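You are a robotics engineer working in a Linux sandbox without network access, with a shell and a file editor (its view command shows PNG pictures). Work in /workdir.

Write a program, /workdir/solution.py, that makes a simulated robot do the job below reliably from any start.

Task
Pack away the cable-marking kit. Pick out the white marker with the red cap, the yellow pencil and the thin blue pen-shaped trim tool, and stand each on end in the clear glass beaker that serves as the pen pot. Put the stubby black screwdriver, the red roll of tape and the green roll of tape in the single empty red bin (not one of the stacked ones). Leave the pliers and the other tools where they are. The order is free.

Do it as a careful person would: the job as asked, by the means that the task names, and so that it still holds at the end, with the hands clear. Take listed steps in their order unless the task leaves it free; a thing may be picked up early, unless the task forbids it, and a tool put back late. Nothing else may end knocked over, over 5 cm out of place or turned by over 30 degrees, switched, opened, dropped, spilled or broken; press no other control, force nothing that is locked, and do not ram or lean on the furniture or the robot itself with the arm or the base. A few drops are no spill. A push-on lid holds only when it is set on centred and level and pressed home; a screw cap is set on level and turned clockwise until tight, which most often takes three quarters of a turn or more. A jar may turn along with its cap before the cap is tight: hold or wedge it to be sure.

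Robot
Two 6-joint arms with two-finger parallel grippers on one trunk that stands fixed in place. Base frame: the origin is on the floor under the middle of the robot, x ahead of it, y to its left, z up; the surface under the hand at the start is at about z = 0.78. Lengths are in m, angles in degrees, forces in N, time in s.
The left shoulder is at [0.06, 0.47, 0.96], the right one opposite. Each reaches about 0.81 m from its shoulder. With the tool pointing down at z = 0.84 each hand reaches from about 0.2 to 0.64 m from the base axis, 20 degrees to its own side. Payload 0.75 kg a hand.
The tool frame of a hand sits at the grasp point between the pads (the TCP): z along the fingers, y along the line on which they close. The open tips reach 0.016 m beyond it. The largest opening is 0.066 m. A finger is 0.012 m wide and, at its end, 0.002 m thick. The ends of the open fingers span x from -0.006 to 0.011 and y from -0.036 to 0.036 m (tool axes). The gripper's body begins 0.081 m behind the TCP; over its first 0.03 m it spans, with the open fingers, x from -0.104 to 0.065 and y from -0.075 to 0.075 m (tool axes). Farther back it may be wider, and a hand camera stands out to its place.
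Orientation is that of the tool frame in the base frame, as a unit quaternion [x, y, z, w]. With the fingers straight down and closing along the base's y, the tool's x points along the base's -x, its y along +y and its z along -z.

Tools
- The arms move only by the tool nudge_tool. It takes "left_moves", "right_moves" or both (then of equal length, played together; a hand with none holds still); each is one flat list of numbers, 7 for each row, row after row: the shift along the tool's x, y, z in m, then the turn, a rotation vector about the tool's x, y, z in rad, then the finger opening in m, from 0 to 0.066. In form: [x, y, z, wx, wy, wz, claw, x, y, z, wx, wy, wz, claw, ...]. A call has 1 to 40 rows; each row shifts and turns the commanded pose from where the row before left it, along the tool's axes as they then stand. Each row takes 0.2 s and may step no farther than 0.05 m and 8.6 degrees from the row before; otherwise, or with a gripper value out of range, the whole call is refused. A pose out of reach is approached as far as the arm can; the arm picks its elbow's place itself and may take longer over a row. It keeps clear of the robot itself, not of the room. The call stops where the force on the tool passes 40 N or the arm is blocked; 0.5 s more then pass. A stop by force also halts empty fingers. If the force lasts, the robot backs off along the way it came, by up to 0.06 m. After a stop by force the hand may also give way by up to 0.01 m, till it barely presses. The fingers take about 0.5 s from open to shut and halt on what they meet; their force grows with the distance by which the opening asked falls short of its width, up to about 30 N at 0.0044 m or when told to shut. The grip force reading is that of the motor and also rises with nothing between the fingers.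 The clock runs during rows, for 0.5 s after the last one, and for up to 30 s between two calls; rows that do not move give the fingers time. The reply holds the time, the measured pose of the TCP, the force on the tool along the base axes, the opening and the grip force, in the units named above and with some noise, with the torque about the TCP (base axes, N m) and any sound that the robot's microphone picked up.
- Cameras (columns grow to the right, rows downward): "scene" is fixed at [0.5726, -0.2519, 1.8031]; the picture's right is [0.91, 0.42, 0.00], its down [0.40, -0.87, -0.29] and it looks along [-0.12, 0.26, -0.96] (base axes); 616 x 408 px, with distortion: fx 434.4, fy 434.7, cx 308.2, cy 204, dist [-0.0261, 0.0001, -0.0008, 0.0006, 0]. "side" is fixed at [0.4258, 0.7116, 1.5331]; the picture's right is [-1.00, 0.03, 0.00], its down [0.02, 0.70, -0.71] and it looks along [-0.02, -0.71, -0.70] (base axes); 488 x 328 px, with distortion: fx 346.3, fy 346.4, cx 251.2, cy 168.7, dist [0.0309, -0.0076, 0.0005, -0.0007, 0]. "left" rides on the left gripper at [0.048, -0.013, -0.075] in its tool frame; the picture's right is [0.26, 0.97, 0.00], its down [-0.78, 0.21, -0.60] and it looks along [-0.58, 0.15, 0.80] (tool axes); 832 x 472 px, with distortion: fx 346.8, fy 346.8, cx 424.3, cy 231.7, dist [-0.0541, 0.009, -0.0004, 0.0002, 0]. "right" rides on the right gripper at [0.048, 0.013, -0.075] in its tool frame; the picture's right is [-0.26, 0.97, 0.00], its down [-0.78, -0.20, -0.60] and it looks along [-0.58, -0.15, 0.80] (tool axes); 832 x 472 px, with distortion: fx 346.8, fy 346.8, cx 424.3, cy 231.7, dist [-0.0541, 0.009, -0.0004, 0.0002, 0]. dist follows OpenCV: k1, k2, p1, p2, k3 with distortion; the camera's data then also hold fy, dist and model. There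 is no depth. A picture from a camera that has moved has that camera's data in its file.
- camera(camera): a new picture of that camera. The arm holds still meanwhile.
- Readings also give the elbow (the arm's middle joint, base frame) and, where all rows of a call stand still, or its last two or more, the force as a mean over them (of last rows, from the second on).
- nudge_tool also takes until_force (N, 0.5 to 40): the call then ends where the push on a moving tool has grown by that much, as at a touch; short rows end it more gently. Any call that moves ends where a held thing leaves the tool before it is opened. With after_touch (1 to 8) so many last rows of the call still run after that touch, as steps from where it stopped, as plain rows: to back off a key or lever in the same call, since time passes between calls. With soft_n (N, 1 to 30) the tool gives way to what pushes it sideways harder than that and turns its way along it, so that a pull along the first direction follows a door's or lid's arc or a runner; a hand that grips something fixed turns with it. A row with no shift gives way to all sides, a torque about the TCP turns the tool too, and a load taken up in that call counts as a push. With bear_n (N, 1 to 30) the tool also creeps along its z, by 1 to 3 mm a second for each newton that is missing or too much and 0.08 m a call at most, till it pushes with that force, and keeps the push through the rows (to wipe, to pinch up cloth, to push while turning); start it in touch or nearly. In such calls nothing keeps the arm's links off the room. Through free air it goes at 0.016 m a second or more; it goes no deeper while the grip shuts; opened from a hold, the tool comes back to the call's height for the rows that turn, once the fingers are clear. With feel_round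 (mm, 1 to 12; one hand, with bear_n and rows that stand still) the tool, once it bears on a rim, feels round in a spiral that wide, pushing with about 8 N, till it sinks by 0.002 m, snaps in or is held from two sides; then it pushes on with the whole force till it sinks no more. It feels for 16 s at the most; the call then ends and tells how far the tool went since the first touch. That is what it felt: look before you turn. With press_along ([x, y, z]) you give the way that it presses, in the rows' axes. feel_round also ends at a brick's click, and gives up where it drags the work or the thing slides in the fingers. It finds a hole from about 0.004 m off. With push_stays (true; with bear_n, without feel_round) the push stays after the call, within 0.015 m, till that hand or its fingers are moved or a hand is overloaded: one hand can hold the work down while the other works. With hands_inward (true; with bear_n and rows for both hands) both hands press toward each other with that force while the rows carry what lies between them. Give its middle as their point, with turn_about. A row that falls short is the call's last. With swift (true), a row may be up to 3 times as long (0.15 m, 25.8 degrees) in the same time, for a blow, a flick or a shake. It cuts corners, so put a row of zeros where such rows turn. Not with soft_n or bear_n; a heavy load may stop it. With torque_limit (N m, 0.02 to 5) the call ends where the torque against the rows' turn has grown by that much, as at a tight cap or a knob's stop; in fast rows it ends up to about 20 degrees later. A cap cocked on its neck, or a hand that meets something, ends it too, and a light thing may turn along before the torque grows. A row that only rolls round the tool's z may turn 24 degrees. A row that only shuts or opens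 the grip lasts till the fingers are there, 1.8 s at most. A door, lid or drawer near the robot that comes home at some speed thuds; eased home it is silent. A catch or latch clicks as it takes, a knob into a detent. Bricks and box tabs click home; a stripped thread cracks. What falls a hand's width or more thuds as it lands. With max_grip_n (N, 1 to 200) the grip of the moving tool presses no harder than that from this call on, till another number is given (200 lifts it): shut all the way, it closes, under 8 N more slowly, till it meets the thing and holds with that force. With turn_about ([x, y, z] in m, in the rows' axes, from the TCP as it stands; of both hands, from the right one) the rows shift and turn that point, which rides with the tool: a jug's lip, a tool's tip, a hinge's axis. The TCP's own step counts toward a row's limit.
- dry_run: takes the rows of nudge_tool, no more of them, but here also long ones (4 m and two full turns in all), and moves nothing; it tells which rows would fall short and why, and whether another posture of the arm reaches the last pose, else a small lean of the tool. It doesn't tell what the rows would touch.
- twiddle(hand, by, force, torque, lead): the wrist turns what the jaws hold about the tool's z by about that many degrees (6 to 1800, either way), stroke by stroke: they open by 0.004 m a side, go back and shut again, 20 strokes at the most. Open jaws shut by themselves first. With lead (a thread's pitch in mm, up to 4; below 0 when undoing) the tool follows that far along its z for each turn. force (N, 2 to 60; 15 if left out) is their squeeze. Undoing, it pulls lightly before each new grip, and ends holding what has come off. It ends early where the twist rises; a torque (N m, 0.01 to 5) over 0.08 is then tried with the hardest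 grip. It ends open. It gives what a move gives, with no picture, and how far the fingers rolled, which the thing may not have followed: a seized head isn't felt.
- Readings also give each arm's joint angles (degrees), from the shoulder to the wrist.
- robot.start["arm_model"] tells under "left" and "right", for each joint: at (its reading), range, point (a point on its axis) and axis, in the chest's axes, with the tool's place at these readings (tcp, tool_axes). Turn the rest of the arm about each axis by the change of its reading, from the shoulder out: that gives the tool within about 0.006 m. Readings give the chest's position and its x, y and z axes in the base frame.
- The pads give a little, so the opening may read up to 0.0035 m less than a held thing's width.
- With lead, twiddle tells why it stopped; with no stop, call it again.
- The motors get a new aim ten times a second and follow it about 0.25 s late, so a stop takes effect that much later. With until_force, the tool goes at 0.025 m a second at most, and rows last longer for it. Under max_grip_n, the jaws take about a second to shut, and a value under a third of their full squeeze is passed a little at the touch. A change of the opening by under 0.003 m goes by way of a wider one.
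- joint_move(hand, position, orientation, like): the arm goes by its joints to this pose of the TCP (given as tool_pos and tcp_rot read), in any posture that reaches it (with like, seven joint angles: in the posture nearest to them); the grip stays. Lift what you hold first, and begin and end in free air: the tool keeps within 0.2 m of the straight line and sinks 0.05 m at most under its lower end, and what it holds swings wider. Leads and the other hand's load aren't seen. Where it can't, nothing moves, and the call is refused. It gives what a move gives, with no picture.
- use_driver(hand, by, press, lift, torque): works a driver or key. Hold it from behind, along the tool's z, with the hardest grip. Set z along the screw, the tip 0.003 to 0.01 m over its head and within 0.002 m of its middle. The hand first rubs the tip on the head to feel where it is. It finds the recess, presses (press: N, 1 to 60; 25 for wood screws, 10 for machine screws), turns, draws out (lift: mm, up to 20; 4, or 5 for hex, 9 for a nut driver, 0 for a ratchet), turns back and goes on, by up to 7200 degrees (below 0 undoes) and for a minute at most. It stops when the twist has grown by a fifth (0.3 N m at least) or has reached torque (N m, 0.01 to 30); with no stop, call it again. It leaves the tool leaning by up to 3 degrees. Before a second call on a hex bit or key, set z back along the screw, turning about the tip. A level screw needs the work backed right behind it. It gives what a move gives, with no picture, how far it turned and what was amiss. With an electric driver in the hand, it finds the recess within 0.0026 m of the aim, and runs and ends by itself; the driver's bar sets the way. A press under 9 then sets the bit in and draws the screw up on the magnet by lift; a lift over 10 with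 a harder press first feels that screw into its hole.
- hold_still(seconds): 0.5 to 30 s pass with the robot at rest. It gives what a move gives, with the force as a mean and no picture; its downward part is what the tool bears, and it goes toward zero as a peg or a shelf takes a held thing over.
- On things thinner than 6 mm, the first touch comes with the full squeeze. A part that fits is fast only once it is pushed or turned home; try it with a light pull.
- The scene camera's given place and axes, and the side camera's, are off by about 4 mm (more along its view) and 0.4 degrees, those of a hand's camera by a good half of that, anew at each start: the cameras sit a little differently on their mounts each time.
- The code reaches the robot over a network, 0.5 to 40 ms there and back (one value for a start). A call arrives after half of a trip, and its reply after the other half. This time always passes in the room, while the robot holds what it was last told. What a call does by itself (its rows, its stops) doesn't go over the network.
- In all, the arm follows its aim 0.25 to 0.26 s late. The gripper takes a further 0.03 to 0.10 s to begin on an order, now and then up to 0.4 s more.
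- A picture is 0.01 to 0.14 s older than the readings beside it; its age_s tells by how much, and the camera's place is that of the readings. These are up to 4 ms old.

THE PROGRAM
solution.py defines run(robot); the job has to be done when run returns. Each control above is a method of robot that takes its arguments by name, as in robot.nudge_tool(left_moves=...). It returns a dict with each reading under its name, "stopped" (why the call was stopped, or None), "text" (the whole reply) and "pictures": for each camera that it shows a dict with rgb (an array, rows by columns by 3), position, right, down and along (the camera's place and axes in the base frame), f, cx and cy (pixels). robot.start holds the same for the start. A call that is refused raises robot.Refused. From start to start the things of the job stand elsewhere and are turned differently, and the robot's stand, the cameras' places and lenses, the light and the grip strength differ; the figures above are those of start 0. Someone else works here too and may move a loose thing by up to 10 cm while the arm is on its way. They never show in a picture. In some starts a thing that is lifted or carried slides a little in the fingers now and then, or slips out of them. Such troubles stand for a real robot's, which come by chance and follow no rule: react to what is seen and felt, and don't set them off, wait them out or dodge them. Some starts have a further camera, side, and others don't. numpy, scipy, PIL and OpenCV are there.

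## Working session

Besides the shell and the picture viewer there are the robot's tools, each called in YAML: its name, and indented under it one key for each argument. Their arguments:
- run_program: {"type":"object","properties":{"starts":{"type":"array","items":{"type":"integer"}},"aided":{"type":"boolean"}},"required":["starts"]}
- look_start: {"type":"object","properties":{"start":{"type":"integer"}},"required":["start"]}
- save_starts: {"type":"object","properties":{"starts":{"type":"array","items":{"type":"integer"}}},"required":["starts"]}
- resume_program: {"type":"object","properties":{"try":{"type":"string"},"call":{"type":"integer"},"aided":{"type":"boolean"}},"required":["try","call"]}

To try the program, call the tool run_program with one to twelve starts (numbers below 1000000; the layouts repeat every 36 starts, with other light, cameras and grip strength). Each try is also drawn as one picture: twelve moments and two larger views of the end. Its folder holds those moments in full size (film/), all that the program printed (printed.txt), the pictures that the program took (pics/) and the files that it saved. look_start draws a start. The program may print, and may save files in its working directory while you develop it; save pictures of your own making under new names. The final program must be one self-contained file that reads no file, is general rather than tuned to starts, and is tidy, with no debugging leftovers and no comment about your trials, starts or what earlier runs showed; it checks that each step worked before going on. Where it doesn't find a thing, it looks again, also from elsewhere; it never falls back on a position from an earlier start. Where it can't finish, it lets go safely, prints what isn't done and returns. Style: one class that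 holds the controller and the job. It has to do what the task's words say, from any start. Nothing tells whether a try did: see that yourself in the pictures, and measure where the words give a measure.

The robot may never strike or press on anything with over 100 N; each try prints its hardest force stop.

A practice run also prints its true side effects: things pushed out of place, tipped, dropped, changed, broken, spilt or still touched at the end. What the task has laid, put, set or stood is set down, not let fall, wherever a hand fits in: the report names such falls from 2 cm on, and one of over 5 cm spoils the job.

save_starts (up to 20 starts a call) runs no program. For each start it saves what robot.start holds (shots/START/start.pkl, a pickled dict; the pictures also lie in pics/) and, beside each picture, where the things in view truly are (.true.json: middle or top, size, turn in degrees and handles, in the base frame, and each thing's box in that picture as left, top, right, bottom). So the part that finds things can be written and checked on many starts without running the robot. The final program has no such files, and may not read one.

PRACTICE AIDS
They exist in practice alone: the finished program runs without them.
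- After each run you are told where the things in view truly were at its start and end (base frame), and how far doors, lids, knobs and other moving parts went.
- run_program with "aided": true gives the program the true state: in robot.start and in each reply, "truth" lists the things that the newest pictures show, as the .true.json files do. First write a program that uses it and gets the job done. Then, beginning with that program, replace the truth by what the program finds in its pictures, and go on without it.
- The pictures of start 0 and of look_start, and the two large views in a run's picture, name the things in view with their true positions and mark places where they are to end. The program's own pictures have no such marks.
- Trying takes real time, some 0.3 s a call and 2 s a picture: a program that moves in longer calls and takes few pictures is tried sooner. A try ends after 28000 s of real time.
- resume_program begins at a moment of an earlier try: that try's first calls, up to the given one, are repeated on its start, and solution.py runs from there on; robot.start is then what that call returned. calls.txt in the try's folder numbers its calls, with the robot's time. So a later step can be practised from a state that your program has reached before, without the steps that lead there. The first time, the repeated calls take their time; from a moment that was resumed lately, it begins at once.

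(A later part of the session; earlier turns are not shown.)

```bash
cd /workdir; cat src/c_vision.py
```

```text
# ---------------------------------------------------------------- pictures

CELL = 0.0015
COARSE, FINE = (2, 8), (1.2, 5)
GRID = np.float32(np.stack([*np.meshgrid(np.arange(0.17, 0.92, CELL), np.arange(-0.62, 0.62, CELL), indexing="ij"),
                            np.full((500, 827), TABLE)], -1))


def blur(image, sigma):
    return cv2.GaussianBlur(image, (0, 0), sigma)


def masked_blur(image, mask, sigma):
    return blur(image * mask, sigma) / (blur(mask, sigma) + 1e-4)


def disc(size):
    return cv2.getStructuringElement(cv2.MORPH_ELLIPSE, (size, size))


def ramp(value, low, high):
    return np.clip((value - low) / (high - low), 0, 1)


def above_background(image):
    """What stands out from any wide patch that it lies in."""
    return image - np.maximum(cv2.morphologyEx(image, cv2.MORPH_OPEN, np.ones((35, 35), np.uint8)), 0)


def through_lens(view, right, down, along):
    """Pixel columns and rows of points in the camera's axes; those behind it land outside the picture."""
    k1, k2, p1, p2 = (float(value) for value in view.dist[:4])
    nearness = 1 / np.maximum(along, 1e-3)
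    x, y = right * nearness, down * nearness
    r2 = np.minimum(x * x + y * y, 2.5)
    scale = 1 + r2 * (k1 + k2 * r2) + np.clip(2 * p1 * y + 2 * p2 * x, -0.01, 0.01)
    return (x * scale + p2 * r2) * view.fx + view.cx, (y * scale + p1 * r2) * view.fy + view.cy


def project(view, points):
    local = np.float32(view.axes) @ (np.float32(points) - np.float32(view.position)).reshape(-1, 3).T
    return through_lens(view, *local.reshape(3, *np.shape(points)[:-1]))


def sample(image, pixels):
    return cv2.remap(image, *pixels, cv2.INTER_LINEAR)


def make_view(picture, position, axes, usual_wood):
    """A picture with its camera, and with maps of the colours as they differ from the wood's."""
    view = Record(position=position, axes=axes, fx=float(picture["f"]), fy=float(picture.get("fy", picture["f"])),
                  cx=float(picture["cx"]), cy=float(picture["cy"]), dist=picture.get("dist", np.zeros(5)))
    logs = np.log(np.float32(picture["rgb"]) + 8)
    tones = np.dstack([logs[..., 0] - logs[..., 1], logs[..., 1] - logs[..., 2], logs[..., 1]])
    bench = sample(tones, project(view, GRID[110:430:4, 100:700:4])).reshape(-1, 3)
    bench = bench[np.all((bench > [0.0, 0.05, 4.7]) & (bench < [0.36, 0.42, 6.0]), axis=1)]
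    view.wood_tone = np.median(bench, 0) if len(bench) > 60 else usual_wood
    smooth = blur(tones, 0.8) - view.wood_tone
    light = np.ascontiguousarray(smooth[..., 2])
    slope = np.hypot(cv2.Sobel(light, -1, 1, 0), cv2.Sobel(light, -1, 0, 1)) / 8
    view.woody = np.float32((abs(smooth[..., 0]) < 0.13) & (abs(smooth[..., 1]) < 0.11) & (light > -0.45))
    view.wood = cv2.erode(view.woody * (slope < 0.025), np.ones((3, 3)))
    view.grain = (logs[..., 1] + logs[..., 2]) / 2

    small = cv2.resize(np.dstack([smooth * view.wood[..., None], view.wood]), None, fx=0.125, fy=0.125,
                       interpolation=cv2.INTER_AREA)
    small = blur(small, 4)
    wood = np.float32(view.wood_tone) + cv2.resize(small[..., :3] / (small[..., 3:] + 0.02), light.shape[::-1])
    rg, gb, light = np.moveaxis(blur(tones, 0.5) - wood, 2, 0)
    overexposure = ramp(wood[..., 0] + wood[..., 2], 5.42, 5.5) * np.clip(0.2 - wood[..., 0], 0, 0.15)
    overexposure *= ramp(-light, 0.05, 0.3)
    rg, gb, light = rg - overexposure, gb - overexposure / 2, light - overexposure / 2
    blueness = blur(np.exp(light - gb) - np.exp(light + rg), 0.7)
    bluish = ramp(-light, 0.2, 0.55) * ramp(-gb, 0.05, 0.18)
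    maps = {"red": ramp(rg - 0.7 * np.clip(gb, -0.3, 0), 0.15, 0.5) * ramp(gb - 0.35 * rg, 0.15, 0.0),
            "green": ramp(-rg, 0.15, 0.4) * ramp(gb, -0.05, 0.12),
            "greenish": ramp(-rg, 0.08, 0.26) * ramp(gb, -0.14, -0.02),
            "blue": ramp(above_background(blueness), 0.03, 0.1) * bluish,
            "yellow": (ramp(above_background(gb), 0.08, 0.35) * ramp(rg, -0.15, -0.05)
                       * ramp(rg - 0.5 * gb, 0.25, 0.1) * ramp(light, -1.2, -0.8)),
            "white": ramp(-rg - gb, 0.06, 0.18) * ramp(light, -0.45, -0.2),
            "dark": (ramp(-light - 1.5 * np.clip(rg + gb, -0.25, 0), 0.55, 1.0) * ramp(rg, 0.35, 0.15)
                     * ramp(-rg, 0.55, 0.4) * ramp(gb, 0.3, 0.15)),
            "orange": ramp(rg, 0.15, 0.3) * ramp(gb - 0.35 * rg, 0.0, 0.12),
            "wood": view.woody,
            "edgy": cv2.dilate(ramp(slope, 0.012, 0.035), disc(5)),
            "line": ramp(cv2.morphologyEx(light, cv2.MORPH_BLACKHAT, disc(9)), 0.04, 0.3)}
    maps["steel"] = np.maximum.reduce([maps["line"], maps["dark"], maps["white"], ramp(-light, 0.3, 0.6)])
    view.maps = {colour: np.float32(values) for colour, values in maps.items()}
    view.dull = (np.maximum(maps["dark"], ramp(blueness, 0.04, 0.13) * bluish) > 0.15) & (gb > -0.42)
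    view.shown = np.ones_like(view.woody)
    return view


def silhouette(view, points, grow):
    """Mask of the convex hull of some points, grown by so many pixels."""
    mask = np.zeros(view.shown.shape, np.uint8)
    pixels = np.clip(np.stack(project(view, points), -1), -3000, 3000)
    hull = cv2.convexHull(np.int32(np.round(pixels)))
    cv2.fillConvexPoly(mask, hull, 1)
    cv2.polylines(mask, [hull], True, 1, 2 * grow + 1)
    return mask > 0


def without(view, bodies):
    """The view with some bodies hidden in it."""
    return changed(view, shown=view.shown * ~np.any([silhouette(view, body[::3], 1) for body in bodies], axis=0))


def agreement(views, features, axes, origins, most=400):
    """How well a shape fits the views in each of many poses (0 to 1), and how much of it shows."""
    hits, seen = np.zeros((2, len(features), len(origins)))
    shown = 0.0
    for view in views:
        eye = np.einsum("hi,hij->hj", view.position - origins, axes)
        eye = np.float32(np.c_[eye, -np.ones(len(eye))] / np.linalg.norm(eye, axis=1, keepdims=True))
        frames = np.float32(view.axes @ np.dstack([axes, origins - view.position])).transpose(1, 0, 2)
        for i, part in enumerate(features):
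            pixels = through_lens(view, *(frames @ part.points[:most].T))
            facing = eye @ part.planes[:most].T
            counted = ramp(np.minimum(facing - part.where[0], part.where[1] - facing), 0.0, 0.15)
            visible = sample(view.shown, pixels) * counted
            value = sample(view.maps[part.colour], pixels)
            hits[i] += (visible * (value if part.present else 1 - value)).sum(1)
            seen[i] += visible.sum(1)
            if i < 2 and part.present:
                shown = np.maximum(shown, visible.sum(1) / (counted.sum(1) + 1e-6))
    weights = np.array([part.weight for part in features])
    return np.exp(weights @ np.log(0.04 + 0.96 * (hits + 0.25) / (seen + 0.5)) / 2), shown


def best_fit(views, features, pose_of, seeds, steps, favour=lambda params, shown: 1.0):
    """Searches the parameters of a pose, first among seeds and then around the best of them."""
    def merit(params, parts=None, most=400):
        score, shown = agreement(views, features[:parts], *pose_of(params), most)
        return score * ramp(shown, 0.15, 0.3) * favour(params, shown)

    steps = np.array(steps)
    for parts, most, keep in ((2, 24, 2500), (None, 48, 2500)):
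        rough = [merit(seeds[i:i + 8000], parts, most) for i in range(0, len(seeds), 8000)]
        seeds = seeds[np.argsort(-np.concatenate(rough))[:keep]]
    leaders = []
    while len(seeds) and len(leaders) < 12:
        leaders.append(seeds[0])
        seeds = seeds[np.any(abs(seeds - seeds[0]) > 4 * steps, axis=1)]
    leaders = np.array(leaders)
    pattern = np.unique(np.array(list(product((0, -1, 1), repeat=len(steps)))) * steps, axis=0)
    pattern = pattern[np.argsort(np.count_nonzero(pattern, axis=1), kind="stable")]
    for scale, keep in ((1, 12), (1, 8), (1, 6), (0.5, 4), (0.5, 4), (0.5, 2), (0.25, 2), (0.25, 1), (0.12, 1),
                        (0.12, 1)):
        trials = leaders[:, None] + scale * pattern
        merits = merit(trials.reshape(-1, len(steps))).reshape(len(leaders), -1)
        leaders = trials[np.arange(len(leaders)), merits.argmax(1)][np.argsort(-merits.max(1))[:keep]]
    axes, origins = pose_of(leaders)
    return Record(params=leaders[0], axes=axes[0], origin=origins[0], score=float(merits.max()),
                  shown=float(agreement(views, features, axes, origins)[1][0]))


def best(*fits):
    return max(fits, key=lambda fit: fit.score)


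def find_lying(views, shape, features, height, centre, radius, yaw=None):
    """Looks for a thing that lies level at a height, within a radius of a place and perhaps near a yaw."""
    spots = GRID[::8, ::8].copy() if shape.kind == "bin" else GRID[::3, ::3].copy()
    spots[..., 2] = height + {"tape": TAPE_HEIGHT / 2, "bin": 0.04}.get(shape.kind, 0.0)
    anchors = {"pen": (0.044,) if shape.colour == "red" else (-0.03, 0.04),
               "screwdriver": (0.0, 0.025)}.get(shape.kind, (0.0,))
    keep = np.linalg.norm(spots[..., :2] - centre[:2], axis=-1) < radius + max(anchors) + 0.005
    if shape.colour:
        coloured = np.max([sample(view.maps[shape.colour] * view.shown, project(view, spots)) for view in views], 0)
        keep &= (cv2.dilate(coloured, disc(13)) if shape.kind == "tape" else coloured) > 0.3
    spots = np.vstack([spots[keep, :2], centre[:2]])
    yaws = rad(np.arange(0, 360, {"pen": 6, "screwdriver": 20, "bin": 12}.get(shape.kind, 360)))
    if yaw is not None:
        yaws = yaw + yaws[abs(wrap(yaws)) < rad(50)]
    seeds = np.c_[np.repeat(spots, len(yaws), 0), np.tile(yaws, len(spots))]
    seeds = np.vstack([seeds - anchor * heading(seeds[:, 2]) for anchor in anchors] + [seeds[-len(yaws):]])

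    def pose_of(params):
        return rot(2, params[:, 2]), np.c_[params[:, :2], np.full(len(params), height)]

    def favour(params, _):
        return 1.0 if yaw is None else 0.8 + 0.2 / (1 + ((params[:, 2] - yaw) / rad(15)) ** 2)

    steps = {"pen": (0.002, 0.002, 0.035), "screwdriver": (0.002, 0.002, 0.1),
             "bin": (0.004, 0.004, 0.06)}.get(shape.kind, (0.002, 0.002, 0.0))
    fits = [best_fit(views, features, pose_of, seeds, steps, favour)]
    if shape.kind in ("pen", "bin"):
        along = fits[0].axes[:, 0 if shape.kind == "pen" else 1]
        for flip in (0, np.pi) if yaw is None else (0,):
            seeds = fits[0].params + flip * UP + np.linspace(-0.016, 0.016, 9)[:, None] * along
            fits.append(best_fit(views, features, pose_of, seeds, steps, favour))
    return best(*fits)


def find_binned(views, shape, box):
    """Looks for a thing in the bin, on its floor or on the tapes; the bin's red light dulls the green."""
    is_tape = shape.kind == "tape"
    low, high = np.array([(-0.015, -0.06), (0.015, 0.06)] if is_tape else [(-0.03, -0.072), (0.03, 0.078)])

    def pose_of(params):
        places = np.c_[np.clip(params[:, :2], low, high), BIN_FLOOR + shape.rest + np.maximum(params[:, 3], 0)]
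        return rot(2, params[:, 2]), box.origin + places @ box.axes.T

    seeds = np.array(list(product(np.arange(low[0], high[0], 0.004), np.arange(low[1], high[1], 0.004),
                                  rad(np.arange(0, 360, 360 if is_tape else 30)), np.arange(5) * TAPE_HEIGHT / 2)))
    features = [changed(part, colour="greenish") if part.colour == "green" and part.present else part
                for part in off_table(shape) if (part.colour, part.where) != ("red", OUTLINE)]
    return best_fit(views, features, pose_of, seeds, (0.002, 0.002, 0.0 if is_tape else 0.12, 0.003))


def find_standing(views, shape, centre):
    """Looks for a pen that stands on the floor of a beaker and passes through its rim."""
    radius = shape.spheres[0, 3]

    def inside(places, height):
        spread = np.maximum(np.linalg.norm(places, axis=1, keepdims=True) / (0.0325 - radius), 1)
        return centre + np.c_[places / spread, np.full(len(places), height)]

    def pose_of(params):
        foot = inside(params[:, :2], BEAKER_FLOOR + radius / 3)
        upward = unit(inside(params[:, 2:4], BEAKER_RIM) - foot)
        along, across = upward * params[:, 4:], heading(bearing(upward) + np.pi / 2)
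        return np.dstack([along, across, np.cross(along, across)]), foot + shape.half * upward

    places = [place for place in product(np.arange(-0.03, 0.031, 0.005), repeat=2) if np.hypot(*place) < 0.035 - radius]
    seeds = np.array([(*foot, *top, sense) for foot, top, sense in product(places, places, (-1, 1))])
    return best_fit(views, off_table(shape), pose_of, seeds, (0.002, 0.002, 0.002, 0.002, 0.0))


def find_held(views, shape, tcp, axes, hold):
    """Looks for a thing between the fingers, where it may have slid or swung; gives its pose in the tool frame."""
    def hold_of(params):
        swing, pinch = rot(1, params[:, 3]), np.array([0.002, 0.0, 0.01])
        return swing @ hold.axes, pinch + swing @ (hold.origin - pinch) + params[:, :3]

    def pose_of(params):
        held_axes, held_origins = hold_of(params)
        return axes @ held_axes, tcp + held_origins @ axes.T

    def favour(params, shown):
        surprise = ((params / [0.022, 0.01, 0.012, rad(18)]) ** 2).sum(1)
        return (0.7 + 0.3 / (1 + surprise)) * (0.6 + 0.4 * ramp(shown, 0.3, 0.6))

    seeds = np.array(list(product(np.arange(-0.02, 0.021, 0.004), (-0.003, 0.0, 0.003),
                                  np.arange(-0.008, 0.009, 0.004), rad(np.arange(-90, 91, 3)))))
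    fit = best_fit(views, off_table(shape), pose_of, seeds, (0.002, 0.001, 0.002, 0.025), favour)
    (fit.axes,), (fit.origin,) = hold_of(fit.params[None])
    return fit


def off_table(shape):
    """The features of a shape that do not need the table behind it."""
    return [part for part in shape.features if part.colour not in ("wood", "edgy", "steel", "white")]


def relief(grain, mask, fine, coarse):
    """The wood grain between two scales, at an even contrast."""
    band = masked_blur(grain, mask, fine) - masked_blur(grain, mask, coarse)
    return np.clip(band / np.sqrt(masked_blur(band * band, mask, 8) + 4e-6), -2.5, 2.5) * mask


def match_grain(view, reference, pivot, search):
    """True place and axes of a hand camera and their information matrix, or None if no match is found."""
    grain = masked_blur(view.grain, view.wood, 1.0)
    reach = max(1.8 * (view.position[2] - TABLE), 0.25)

    def moved(motion):
        spin = turn(motion[3:])
        return changed(view, position=spin @ (view.position - pivot) + pivot + motion[:3], axes=view.axes @ spin.T)

    def flatten(motion, grid):
        camera = moved(motion)
        pixels = project(camera, grid)
        near = np.linalg.norm(grid - np.float32(camera.position), axis=-1) < reach
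        return sample(grain, pixels), np.float32(near & (sample(view.wood, pixels) > 0.9))

    rows, columns = np.nonzero(flatten(np.zeros(6), GRID[::4, ::4])[1])
    if len(rows) < 150:
        return None
    window = np.s_[max(rows.min() * 4 - 16, 0):rows.max() * 4 + 16,
                   max(columns.min() * 4 - 16, 0):columns.max() * 4 + 16]
    grid, prior = GRID[window], np.diag([0.015 ** -2] * 3 + [0.1 ** -2] * 3)

    def refine(motion, scales):
        wanted = reference.relief[scales][window]
        for _ in range(15):
            flat, mask = flatten(motion, grid)
            seen = relief(flat, mask, *scales)
            both = cv2.erode(mask * reference.wood[window], np.ones((3, 3))) > 0
            if both.sum() < 2000:
                return Record(motion=motion, likeness=0.0)
            slope = np.stack([cv2.Sobel(wanted + seen, -1, *order)[both] for order in ((0, 1), (1, 0))], 1)
            rays = grid[both] - moved(motion).position
            slope = np.c_[slope, -(slope * rays[:, :2]).sum(1) / rays[:, 2]] / (16 * CELL)
            jacobian = np.c_[slope, np.cross(grid[both] - pivot - motion[:3], slope)]
            misfit = (seen - wanted)[both]
            weighted = jacobian.T / (30 * (1 + misfit ** 2))
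            step = 1.5 * np.linalg.solve(weighted @ jacobian + prior, weighted @ misfit - prior @ motion)
            motion = np.r_[motion[:3] + step[:3], turn_of(turn(step[3:]) @ turn(motion[3:]))]
            if abs(step[:3]).max() < 1e-4 and abs(step[3:]).max() < 5e-4:
                break
        return Record(motion=motion, likeness=np.corrcoef(seen[both], wanted[both])[0, 1],
                      information=weighted @ jacobian)

    def guesses():
        wanted = cv2.copyMakeBorder(reference.relief[COARSE][window], 40, 40, 40, 40, cv2.BORDER_CONSTANT)
        found = []
        for yaw, tip in product(range(-9, 10, 3), ((0, 0), (4, 0), (-4, 0), (0, 4), (0, -4))):
            motion = np.r_[0, 0, 0, rad(tip), rad(yaw)]
            flat, mask = flatten(motion, grid)
            likeness = cv2.matchTemplate(wanted, relief(flat, mask, *COARSE), cv2.TM_CCORR) / (mask.sum() + 1)
            motion[:2] = (np.array(np.unravel_index(likeness.argmax(), likeness.shape)) - 40) * CELL
            found.append((likeness.max(), motion))
        return [motion for _, motion in sorted(found, key=lambda entry: -entry[0])[:4]]

    for guess in guesses() if search else [np.zeros(6)]:
        match = refine(refine(guess, COARSE).motion, FINE)
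        if match.likeness > 0.68:
            camera = moved(match.motion)
            return Record(position=camera.position, axes=camera.axes, information=match.information,
                          likeness=match.likeness)
    return None


def grain_reference(view):
    """The table's wood grain as the scene camera sees it, flattened onto the grid."""
    pixels = project(view, GRID)
    wood, grain = np.float32(sample(view.wood * view.shown, pixels) > 0.9), sample(view.grain, pixels)
    return Record(wood=wood, relief={scales: relief(grain, wood, *scales) for scales in (COARSE, FINE)})


def hide(view, spheres):
    """Marks as hidden what is dark within the outline of some spheres (x, y, z, radius) of the robot."""
    near = np.zeros(view.shown.shape, np.uint8)
    depths = (spheres[:, :3] - view.position) @ view.axes[2]
    for u, v, depth, radius in zip(*project(view, spheres[:, :3]), depths, spheres[:, 3]):
        if depth > 0.01 and max(abs(u), abs(v)) < 2000:
            cv2.circle(near, (int(u), int(v)), int(view.fx * radius / depth) + 2, 1, -1)
    view.shown *= 1 - cv2.dilate(near * view.dull, disc(5))


def table_top(view):
    """Grid mask of bare wood, and x of the wood's front edge at each grid column."""
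    wood = np.uint8(sample(view.woody * view.shown, project(view, GRID)) > 0.5)
    middle = abs(GRID[0, :, 1]) < 0.4
    _, labels, stats, _ = cv2.connectedComponentsWithStats(cv2.morphologyEx(wood, cv2.MORPH_OPEN, disc(7)) * middle)
    first = (labels == 1 + stats[1:, cv2.CC_STAT_AREA].argmax()).argmax(0)
    level = middle & (abs(first - np.median(first[middle])) < 10)
    edge = np.polyval(np.polyfit(GRID[0, level, 1], GRID[first[level], 0, 0], 1), GRID[0, :, 1])
    return wood * (GRID[..., 0] > edge), edge


def edging(edge):
    """Spheres that cover the black strip along the table's front."""
    line = np.c_[edge, GRID[0, :, 1:]][::5]
    return np.vstack([np.c_[line - [back, 0, 0], np.full(len(line), 0.008)] for back in (0.01, 0.022, 0.034, 0.046)])
```

```bash
cd /workdir; cat src/d_plan.py; sed -n 1,330p src/e_job.py
```

```text
# ---------------------------------------------------------------- planning

DETOUR, POOR, HOPELESS = 2.5, 10.0, 40.0


def placed(points, axes, origin):
    """Points or spheres of a body, carried to its pose."""
    return np.c_[points[:, :3] @ axes.T + origin, points[:, 3:]]


def excess(value, allowed, scale):
    return (max(0.0, value - allowed) / scale) ** 2


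def clearance(obstacles, spheres, shifts=((0, 0, 0),)):
    """Least gap between obstacle points and spheres that are moved through some shifts."""
    centres = spheres[:, :3] + np.array(shifts)[:, None]
    return min((obstacles.query(centres, distance_upper_bound=0.065)[0] - spheres[:, 3]).min(), 0.029)


def crowding(gap, wanted):
    return 4 * excess(wanted, gap, wanted) + excess(0.003, gap, 0.0009)


def cheapest(cost, seeds, steps, effort=2):
    """Descends from the best few seeds; cost(params, bound) may stop counting at the bound."""
    ranked = [(np.inf, None)] * effort
    for seed in np.array(seeds, float):
        ranked = sorted(ranked + [(cost(seed, ranked[-1][0]), seed)], key=lambda entry: entry[0])[:effort]
    strides = np.vstack([scale * np.diag(steps) for scale in (1, 1, 0.5, 0.5, 0.25)])
    skews = np.random.default_rng(0).normal(size=(30 * (effort - 2), len(steps)))
    strides = np.vstack([strides, skews * steps * np.linspace(0.6, 0.15, len(skews))[:, None]])
    results = []
    for value, params in ranked:
        for stride in strides:
            for trial in (params + stride, params - stride):
                trial_value = cost(trial, value)
                if trial_value < value:
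                    value, params = trial_value, trial
                    break
        results.append((value, params))
    return min(results, key=lambda entry: entry[0])


def grasp_pose(thing, option):
    """Tool pose, opening and own cost of one way to grasp a thing that lies level."""
    shape = thing.shape
    along, width, cost = option.grip
    if shape.kind == "tape":
        level = pointing(option.yaw)
        point = thing.origin + along * level[:, 1]
    else:
        level = pointing(bearing(thing.axes[:, 0]) + option.yaw)
        point = thing.origin + along * thing.axes[:, 0]
    pitched = level @ rot(1, option.pitch)
    axes = turn(option.cant * level[:, 0]) @ pitched
    opening = round(min(OPEN, width + 0.02), 3)
    tips = np.array([(x, y * opening / 2, 0.016) for x, y in product((-0.005, 0.005), (-1, 1))]) @ axes[2]
    lowest = thing.origin[2] - shape.rest + (-0.001 if shape.rest < 0.005 else 0.003)
    tcp = point - 0.002 * axes[:, 0] + axes[:, 2] * (lowest - tips.min() - point[2]) / axes[2, 2]
    around = opening == OPEN
    entry = 0.008 * UP - 0.03 * heading(bearing(axes[:, 2])) if around else 0.022 * UP
    cost += (option.pitch / rad(24 if shape.kind == "pen" else 40)) ** 2
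    cost += (option.cant / rad({"pen": 9, "tape": 14}.get(shape.kind, 18))) ** 2
    hold = Record(axes=pitched.T @ thing.axes,
                  origin=axes.T @ (point - tcp) + pitched.T @ (thing.origin - point), width=width)
    return Record(option=option, tcp=tcp, axes=axes, opening=opening, entry=entry, around=around, hold=hold, cost=cost)


def grasp_options(shape):
    """Where to pinch (place, width, cost), the hand's yaw, and its pitch and cant from upright."""
    if shape.kind == "tape":
        wall, yaws = (TAPE_RADIUS + HOLE_RADIUS) / 2, np.arange(0, 360, 30)
        ways = [*product([(wall, 0.015, 0.0), (-wall, 0.015, 0.0)], yaws, range(-24, 25, 8), (0, -8, 8, -16, 16)),
                *product([(0.0, 2 * TAPE_RADIUS, 2.5)], np.arange(0, 360, 15), range(-55, -19, 5), (0,))]
    else:
        ways = product(shape.grips, (0, 180), range(-40, 41, 8), (0, -7, 7, -14, 14))
    return [Record(grip=grip, yaw=rad(yaw), pitch=rad(pitch), cant=rad(cant)) for grip, yaw, pitch, cant in ways]


def beaker_site(side, shape, hold, pot):
    """Ways to stand a held pen in the beaker: azimuth, lean, its foot's place, and its height over the floor.

    The way in slants so that the foot passes through the middle of the rim.
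    """
    down = hold.axes[:, 0] * np.sign(hold.axes[:, 0] @ hold.origin)
    foot = hold.origin + shape.half * down
    radius = shape.spheres[0, 3]

    def pose_of(params):
        azimuth, lean, along, across, gap = params
        axes = pointing(azimuth, np.arctan2(abs(down[0]), down[2]) - lean, 0.0 if down[0] > 0 else np.pi)
        aside = along * heading(azimuth) + across * heading(azimuth + np.pi / 2)
        spot = pot.origin + aside + (BEAKER_FLOOR + gap + radius * abs(np.sin(lean))) * UP
        cost = ((gap / 0.012) ** 2 + excess(0.003, gap, 0.001) + excess(rad(10), lean, rad(12))
                + excess(np.hypot(along, across), 0.026 - radius, 0.002))
        return Record(tcp=spot - axes @ foot, axes=axes, cost=cost, rise=0.115 * UP - 1.1 * aside)

    outward = bearing(pot.origin - SHOULDER[side])
    seeds = [(outward + rad(swing), rad(10), along, across, 0.012) for swing, (along, across)
             in product(range(-60, 61, 15), ((-0.008, 0.0), (-0.008, -0.014), (-0.008, 0.014), (0.008, 0.0)))]
    return Record(pose_of=pose_of, seeds=seeds, steps=(0.15, 0.1, 0.006, 0.005, 0.004))


def lying_pose(side, shape, hold, spot, yaw, tilt, roll, gap):
    """Tool pose that holds a thing a gap above a spot, and how far the thing then falls."""
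    outward = bearing(spot - SHOULDER[side])
    axes = rot(2, outward) @ rot(1, -tilt) @ rot(0, roll) @ rot(2, yaw - outward)
    height = gap - (shape.spheres[:, :3] @ axes[2] - shape.spheres[:, 3]).min()
    tool = axes @ hold.axes.T
    return spot + height * UP - tool @ hold.origin, tool, height - shape.rest


def bin_site(side, shape, hold, box, contents):
    """Ways to lay a held thing in the bin, on its floor or on a tape: place, yaw, tilt, roll and gap."""
    tapes = [thing.origin for thing in contents if thing.shape.kind == "tape"]
    overlap = 0.058 if shape.kind == "tape" else 0.045

    def pose_of(params):
        across, along, yaw, tilt, roll, gap = params
        spot = box.origin + box.axes @ [across, along, BIN_FLOOR]
        cost = excess(abs(across), 0.025, 0.003) + excess(abs(along + 0.01), 0.055, 0.003) + excess(0.002, gap, 0.001)
        under = [centre for centre in tapes if np.hypot(*(centre - spot)[:2]) < overlap]
        if under:
            spot[2] = max(centre[2] for centre in under) + TAPE_HEIGHT / 2
            off = min(np.hypot(*(centre - spot)[:2]) for centre in under if centre[2] > spot[2] - TAPE_HEIGHT)
            cost += (off / 0.012) ** 2 + ((spot[2] - TABLE - BIN_FLOOR) / TAPE_HEIGHT) ** 2
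        elif shape.kind == "tape":
            cost += 1.5 * ramp(along, -0.048, -0.02) * (1 - 0.5 * ramp(along, 0.0, 0.025)) * (not tapes)
        if shape.kind == "screwdriver":
            tip = [across, along, 0.0] + 0.072 * heading(yaw) @ box.axes
            cost += excess(abs(tip[0]), 0.036, 0.004) + excess(abs(tip[1]), 0.08, 0.005)
        tcp, axes, fall = lying_pose(side, shape, hold, spot, yaw, tilt, roll, gap)
        cost += min((fall / 0.009) ** 2, abs(fall) / 0.004) + excess(fall, 0.035, 0.003)
        return Record(tcp=tcp, axes=axes, cost=cost, rise=0.095 * UP)

    closing = bearing(box.axes[:, 1]) - bearing(hold.axes[1]) + (0 if shape.kind == "tape" else np.pi / 2)
    places = [(0.0, along) for along in (-0.05, -0.02, 0.005, 0.03)]
    places += [((centre - box.origin) @ box.axes)[:2] for centre in tapes]
    slants = ((0, 0, 0.005), (14, 0, 0.01), (26, 0, 0.016), (24, 14, 0.008), (24, -14, 0.008))
    seeds = [(*place, closing + flip, rad(tilt), rad(roll), gap)
             for place, flip, (tilt, roll, gap) in product(places, (0, np.pi), slants)]
    return Record(pose_of=pose_of, seeds=seeds, steps=(0.004, 0.007, 0.2, 0.1, 0.1, 0.005))


def table_site(side, shape, hold, spots, spot_cost):
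    """Ways to lay a held thing on the bare table, to be picked up again: place, yaw and tilt."""
    def pose_of(params):
        spot = np.array([*params[:2], TABLE])
        tcp, axes, fall = lying_pose(side, shape, hold, spot, *params[2:], 0.0, 0.001)
        cost = spot_cost(spot) + min((fall / 0.005) ** 2, 4 + abs(fall) / 0.004)
        return Record(tcp=tcp, axes=axes, cost=cost, rise=0.06 * UP)

    seeds = [(*spot[:2], rad(yaw), rad(tilt))
             for tilt, spot, yaw in product((0, 35, -35, 70, -70), spots, range(0, 360, 45))]
    return Record(pose_of=pose_of, seeds=seeds, steps=(0.01, 0.01, 0.3, 0.08))

# ---------------------------------------------------------------- the job

HOMES = {"green tape": "bin", "red tape": "bin", "screwdriver": "bin",
         "trim tool": "beaker", "pencil": "beaker", "marker": "beaker"}
MIDDLE = np.array([0.5, 0.0, TABLE])
FAINT, FOUND, SURE, PLAIN = 0.42, 0.58, 0.72, 0.8
NEAR, AROUND, ANYWHERE = 0.012, 0.13, 0.55
LOOKOUTS = ([35, 2, 99, 0, 79, 0], [37, 6, 97, 0, 58, -77], [34, 12, 91, -16, 50, -119],
            [25, 10, 90, 15, 70, 60], [20, 5, 95, 0, 75, -30])
JOINT_STEPS = np.array([0.065, 0.055, 0.07, 0.12, 0.1, 0.13])
ERROR_SPREAD = np.array([0.04, 0.007, 0.007, 0.06, 0.06, 0.06, 0.01, 0.01, 0.005] + [0.002] * 3 + [0.004] * 3)


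class KitPacker:
    """Moves the arms, keeps track of the things and does the job."""

    def __init__(self, robot):
        self.robot, self.reading = robot, robot.start
        self.things = {name: Record(name=name, shape=shape, place="unknown", axes=np.eye(3), origin=MIDDLE,
                                    level=TABLE, relays=0, misses=0, searches=0, failed=[])
                       for name, shape in SHAPES.items()}
        self.wood_tones = dict.fromkeys(SIDES + ("scene",), np.array([0.15, 0.2, 5.3]))
        self.reference = self.edge = self.bare = self.clutter = self.plan = None
        self.arms = {side: Record(command=self.read_joints(side), direction=np.zeros(6), opening=OPEN, load=None,
                                  hold=None, errors=np.zeros(15), sightings=[], camera=None) for side in SIDES}

    # ------------------------------------------------------------ where the arms are

    def read_joints(self, side):
        return rad(np.delete(self.reading[side + "_joint angles"], 2))

    def joints(self, side):
        return self.read_joints(side) + self.arms[side].errors[:6]

    def tool(self, side, q=None):
        tcp, axes = links(side, self.joints(side) if q is None else q)[2:]
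        return tcp + self.arms[side].errors[6:9], axes

    def solve(self, side, tcp, axes, near=None):
        return joints_for(side, tcp - self.arms[side].errors[6:9], axes, near)

    def hand(self, side, q=None):
        tcp, axes = self.tool(side, q)
        return placed(hand_spheres(side, self.arms[side].opening), axes, tcp)

    def load(self, side, q=None):
        arm, (tcp, axes) = self.arms[side], self.tool(side, q)
        if arm.load is None:
            return np.zeros((0, 4))
        return placed(arm.load.shape.spheres, axes @ arm.hold.axes, tcp + axes @ arm.hold.origin)

    def limbs(self, side):
        elbow, wrist = links(side, self.joints(side))[:2]
        line = np.vstack([np.linspace(SHOULDER[side], elbow, 10), np.linspace(elbow, wrist, 10)])
        return np.c_[line, np.full(len(line), 0.045)]

    def true_camera(self, side, sighting, errors):
        """Place and axes of a hand camera, from what the motors say and the arm's errors."""
        read_tcp, read_axes = links(side, sighting.q)[2:]
        tcp, axes = links(side, sighting.q + errors[:6])[2:]
        position = tcp + errors[6:9] + axes @ ((sighting.position - read_tcp) @ read_axes + errors[9:12])
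        return position, sighting.axes @ read_axes @ (axes @ turn(errors[12:])).T

    def calibrate(self, side):
        """Fits the arm's joint offsets and its camera's mount to the matched pictures."""
        arm = self.arms[side]
        sightings = arm.sightings[:3] + arm.sightings[3:][-9:]
        weights = []
        for sighting in sightings:
            slack = np.repeat([0.0005, 0.002] if sighting is sightings[-1] else [0.0012, 0.004], 3)
            spread = np.linalg.inv(sighting.match.information) + np.diag(slack ** 2)
            weights.append(np.linalg.cholesky(np.linalg.inv(spread)).T)

        def misfit(errors):
            rows = [errors / ERROR_SPREAD]
            for sighting, weight in zip(sightings, weights):
                position, axes = self.true_camera(side, sighting, errors)
                spin = axes.T @ sighting.match.axes
                shift = position + spin @ (sighting.pivot - sighting.match.position) - sighting.pivot
                rows.append(weight @ np.r_[shift, turn_of(spin)])
            return np.concatenate(rows)

        arm.errors = least_squares(misfit, arm.errors, x_scale=ERROR_SPREAD, loss="soft_l1", f_scale=2.0,
                                   max_nfev=12).x

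    # ------------------------------------------------------------ moving

    def rows_for(self, side, path):
        """Rows that lead the soft joints along a path, commanding ahead of their lag."""
        arm, last, rows = self.arms[side], self.read_joints(side), []
        tcp, axes = links(side, arm.command)[2:]
        arm.command = joints_for(side, tcp, axes, last)
        for q in path:
            q = q - arm.errors[:6]
            arm.direction = np.clip(arm.direction + (q - last) / rad(0.06), -1, 1)
            command, last = q - joint_lag(side, q, arm.direction), q
            end, end_axes = links(side, command)[2:]
            parts = int(max(np.linalg.norm(end - tcp) / 0.046, angle_between(axes, end_axes) / 0.14)) + 1
            for step in np.linspace(arm.command, command, parts + 1)[1:]:
                end, end_axes = links(side, step)[2:]
                rows.append([*((end - tcp) @ axes), *turn_of(axes.T @ end_axes), arm.opening])
                tcp, axes = end, end_axes
            arm.command = command
        return rows

    def play(self, rows):
        """Sends rows to one or both arms."""
        count = max(map(len, rows.values()))
        for side in rows:
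            rows[side] += [[0] * 6 + [self.arms[side].opening]] * (count - len(rows[side]))
        for first in range(0, count, 40):
            moves = {side + "_moves": np.ravel(rows[side][first:first + 40]).tolist() for side in rows}
            try:
                self.reading = self.robot.nudge_tool(**moves)
            except self.robot.Refused as refusal:
                raise Trouble(str(refusal)) from refusal
            if self.reading["stopped"] or "out of reach" in self.reading["text"]:
                raise Trouble(self.reading["stopped"] or "the arm fell short")

    def follow(self, paths):
        """Leads arms along joint paths and checks that they arrive."""
        self.play({side: self.rows_for(side, path) for side, path in paths.items()})
        for side, path in paths.items():
            goal, goal_axes = self.tool(side, path[-1])
            if np.linalg.norm(self.tool(side)[0] - goal) > 0.006:
                self.reading = self.robot.hold_still(seconds=0.6)
            tcp, axes = self.tool(side)
            if np.linalg.norm(tcp - goal) > 0.022 or angle_between(axes, goal_axes) > rad(5):
                raise Trouble(f"the {side} hand was held up")

    def sweep(self, waypoints):
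        """Joint path through waypoints that slows down at each."""
        return [start + share * (end - start) for start, end in zip(waypoints, waypoints[1:])
                for share in eased(np.linalg.norm((end - start) / JOINT_STEPS, 4))]

    def glide(self, side, tcp, axes, step=0.02):
        """Moves the tool in a straight line; gives how far from the end it came to rest."""
        q, (start, start_axes), path = self.joints(side), self.tool(side), []
        spin = turn_of(axes @ start_axes.T)
        for share in eased(max(np.linalg.norm(tcp - start) / step, np.linalg.norm(spin) / 0.08)):
            q = self.solve(side, start + share * (tcp - start), turn(share * spin) @ start_axes, q)
            if q is None or q[2] < rad(28):
                raise Trouble("the straight way is out of reach")
            path.append(q)
        self.follow({side: path})
        return np.linalg.norm(self.tool(side)[0] - tcp)

    def route(self, side, goal):
        """Joint path to a posture, lifted at the shoulder as far as it takes to clear everything."""
        start, obstacles = self.joints(side), self.obstacles()
        choices = []
        for lifts in sorted(product((0, 6, 13, 22), repeat=2), key=sum):
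            vias = [q - rad([0, lift, 0, 0, 0, 0]) for q, lift in zip((start, goal), lifts) if lift]
            path = self.sweep([start, *vias, goal])
            gaps = []
            for q in [start, *path]:
                spheres = np.vstack([self.hand(side, q), self.load(side, q)])
                gaps.append(min(clearance(obstacles, spheres), (spheres[:, 2] - spheres[:, 3]).min() - TABLE))
            if min(gaps) >= min(gaps[0], gaps[-1], 0.028) - 0.001:
                return path
            choices.append((min(gaps), path))
        return max(choices, key=lambda choice: choice[0])[1]

    def travel(self, side, tcp, axes):
        goal = self.solve(side, tcp, axes)
        if goal is None:
            raise Trouble("the place is out of reach")
        self.follow({side: self.route(side, goal)})

    def grip(self, side, opening):
        self.arms[side].opening = opening
        self.play({side: [[0] * 6 + [opening]] * 2})
        return self.reading[side + "_gripper_width"]

    def parking(self, side):
        return joints_for(side, np.array([0.22, -0.45 * MIRROR[side], 1.05]), pointing(0.0))

    def park(self, sides=SIDES):
        """Takes the hands out of the scene camera's way."""
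        goals = {side: self.parking(side) + self.arms[side].errors[:6] for side in sides}
        paths = {side: self.route(side, goal) for side, goal in goals.items()
                 if abs(goal - self.joints(side)).max() > rad(6)}
        if paths:
            self.follow(paths)

    def anchor(self, side, q):
        """Goes to motor angles by an absolute move, after which the commanded pose is known exactly."""
        tcp, axes = links(side, q)[2:]
        try:
            self.reading = self.robot.joint_move(hand=side, position=tcp.tolist(),
                                                 orientation=Rotation.from_matrix(axes).as_quat().tolist(),
                                                 like=np.insert(np.degrees(q), 2, 0).tolist())
            arrived = not self.reading["stopped"]
        except self.robot.Refused:
            arrived = False
        self.arms[side].command = q if arrived else self.read_joints(side)

    # ------------------------------------------------------------ looking

    def look(self, camera):
        """Takes a picture; that of a hand is matched to the table and refines the arm's calibration."""
        picture = self.robot.camera(camera=camera)["pictures"][camera]
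        position, axes = np.array(picture["position"]), np.array([picture["right"], picture["down"], picture["along"]])
        if camera in SIDES:
            arm = self.arms[camera]
            sighting = Record(q=self.read_joints(camera), position=position, axes=axes, pivot=self.tool(camera)[0])
            read_tcp, read_axes = links(camera, sighting.q)[2:]
            arm.camera = (position - read_tcp) @ read_axes
            position, axes = self.true_camera(camera, sighting, arm.errors)
        view = make_view(picture, position, axes, self.wood_tones[camera])
        self.wood_tones[camera] = view.wood_tone
        if camera in SIDES:
            for search in (False, True)[not arm.sightings:1 + (len(arm.sightings) < 3)]:
                sighting.match = match_grain(view, self.reference, sighting.pivot, search)
                if sighting.match:
                    arm.sightings.append(sighting)
                    self.calibrate(camera)
                    view.position, view.axes = self.true_camera(camera, sighting, arm.errors)
                    break
        for side in SIDES:
            slack = [0, 0, 0, 0.005 if side == camera else 0.015 if self.arms[side].sightings else 0.04]
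            hide(view, self.hand(side) + slack)
            if side != camera:
                hide(view, self.limbs(side) + slack)
        if self.edge is not None:
            hide(view, edging(self.edge))
        return view

    def beside_vessels(self, views, thing):
        """The views with the bin and the pens in the beaker hidden in them, but for one thing."""
        box, hidden = self.things["bin"], []
        pens = [self.body(pen) for pen in self.inside("beaker") if thing.name not in (pen.name, "beaker")]
        for view in views:
            cover = np.zeros(view.shown.shape, bool)
            if box.place == "table" and thing.name != "bin":
                corners = self.body(box)[::5]
                red = cv2.dilate(np.uint8(silhouette(view, corners, 6) & (view.maps["red"] > 0.3)), disc(3))
                cover = (red | cv2.erode(np.uint8(silhouette(view, corners, 0)), disc(5))) > 0
            hidden.append(without(changed(view, shown=view.shown * ~cover), pens))
        return hidden

    def fit_lying(self, thing, views, radius, keep_yaw=False):
        """The best fit of a thing that lies open, within a radius of where it was or anywhere on the table."""
        shape, pot = thing.shape, self.things["beaker"]
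        level = thing.level if radius == NEAR else TABLE
        features = [part for part in shape.features if not (keep_yaw and part.hint)]
        fit = find_lying(self.beside_vessels(views, thing), shape, features, level + shape.rest,
                         MIDDLE if radius == ANYWHERE else thing.origin, radius,
                         bearing(thing.axes[:, 0]) if keep_yaw else None)
        if radius > NEAR:
            fit.score *= 0.7 + 0.3 * fit.shown ** 2
        if shape.kind == "pen" and pot.place == "table":
            gap = np.linalg.norm(placed(shape.points, fit.axes, fit.origin) - pot.origin, axis=1).min()
            fit.score *= 0.5 if gap < 0.024 else 1.0
        return changed(fit, place="table")

    def fit_at_home(self, thing, views):
        """The best fit of a thing at its vessel; a pen across the beaker's rim counts as lying open."""
        shape, home = thing.shape, self.things[HOMES[thing.name]]
        if home.name == "bin":
            return changed(find_binned(views, shape, home), place="bin")
        views = self.beside_vessels(views, thing)
        across = find_lying(views, shape, off_table(shape), TABLE + BEAKER_RIM + shape.rest, home.origin, 0.03)
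        return best(changed(find_standing(views, shape, home.origin), place="beaker"),
                    changed(across, place="table", score=0.85 * across.score))

    def note(self, thing, fit, least):
        """Takes a fit as the thing's pose if it is good enough; a vessel takes its contents along."""
        if fit.score < least:
            return False
        axes = np.eye(3) if thing.shape.kind in ("tape", "beaker") else fit.axes
        for inner in self.inside(thing.name):
            spin = axes @ thing.axes.T
            inner.axes, inner.origin = spin @ inner.axes, fit.origin + spin @ (inner.origin - thing.origin)
        thing.axes, thing.origin, thing.place = axes, fit.origin, fit.place
        thing.level = fit.origin[2] - thing.shape.rest
        return True

    def relocate(self, thing, views):
        """Finds a thing that lies open again where it was or, if it has been moved, nearby."""
        fit = self.fit_lying(thing, views, NEAR, keep_yaw=True)
        if fit.score < SURE:
            fit = best(fit, self.fit_lying(thing, views, AROUND, keep_yaw=thing.name == "bin"))
        return self.note(thing, fit, FOUND)

    def inside(self, vessel):
        return [thing for thing in self.things.values() if thing.place == vessel]

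    def map_table(self, view):
        """Notes the bare wood, and as clutter whatever else lies on the table."""
        known = np.zeros(view.shown.shape, bool)
        for thing in self.things.values():
            if thing.place != "unknown":
                known |= silhouette(view, self.body(thing)[::3], 4)
        pixels = project(view, GRID)
        shown = (sample(view.shown, pixels) > 0.5) & (GRID[..., 0] > self.edge + 0.004)
        self.bare = np.where(shown, sample(np.maximum(view.woody, known), pixels) > 0.5, self.bare)
        taken = cv2.morphologyEx(np.uint8(shown & ~self.bare), cv2.MORPH_OPEN, disc(5))[::3, ::3]
        rim, spots = taken > cv2.erode(taken, disc(3)), GRID[::3, ::3]
        self.clutter = np.vstack([spots[taken > 0] + 0.045 * UP]
                                 + [spots[rim] + height * UP for height in np.arange(0.003, 0.045, 0.006)])

    def body(self, thing):
        return placed(thing.shape.points, thing.axes, thing.origin)

    def obstacles(self, without=None):
        bodies = [self.body(thing) for thing in self.things.values()
                  if thing.place not in ("unknown", "hand") and thing.name != without]
        return cKDTree(np.vstack([self.clutter, *bodies]), balanced_tree=False, compact_nodes=False)

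    def aim(self, side, target, distance, elevation, along=None):
        """Brings a hand's camera to look at a place through the gap between the fingertips, if wished along a line."""
        camera, other = self.arms[side].camera, SIDES[side == "left"]
        sight = unit(np.array([0.002, 0.0, 0.016]) - camera)
        obstacles, partner = self.obstacles(), np.vstack([self.hand(other), self.limbs(other)])

        def pose_of(params):
            axes = pointing(*params[:3])
            return target - axes @ (params[3] * sight + camera), axes

        def cost(params, _):
            tcp, axes = pose_of(params)
            spheres = placed(hand_spheres(side, OPEN), axes, tcp)
            apart = np.linalg.norm(spheres[::4, None, :3] - partner[::2, :3], axis=2).min()
            return (self.strain(side, [tcp], axes) + ((np.arcsin(-axes[2] @ sight) - elevation) / rad(10)) ** 2
                    + ((params[3] - distance) / 0.05) ** 2 + excess(0.14, apart, 0.015)
                    + (0.0 if along is None else excess(0.55, abs(along @ axes @ sight), 0.2))
                    + 3 * crowding(clearance(obstacles, spheres), 0.029) + excess(TABLE + 0.1, tcp[2], 0.01))
```

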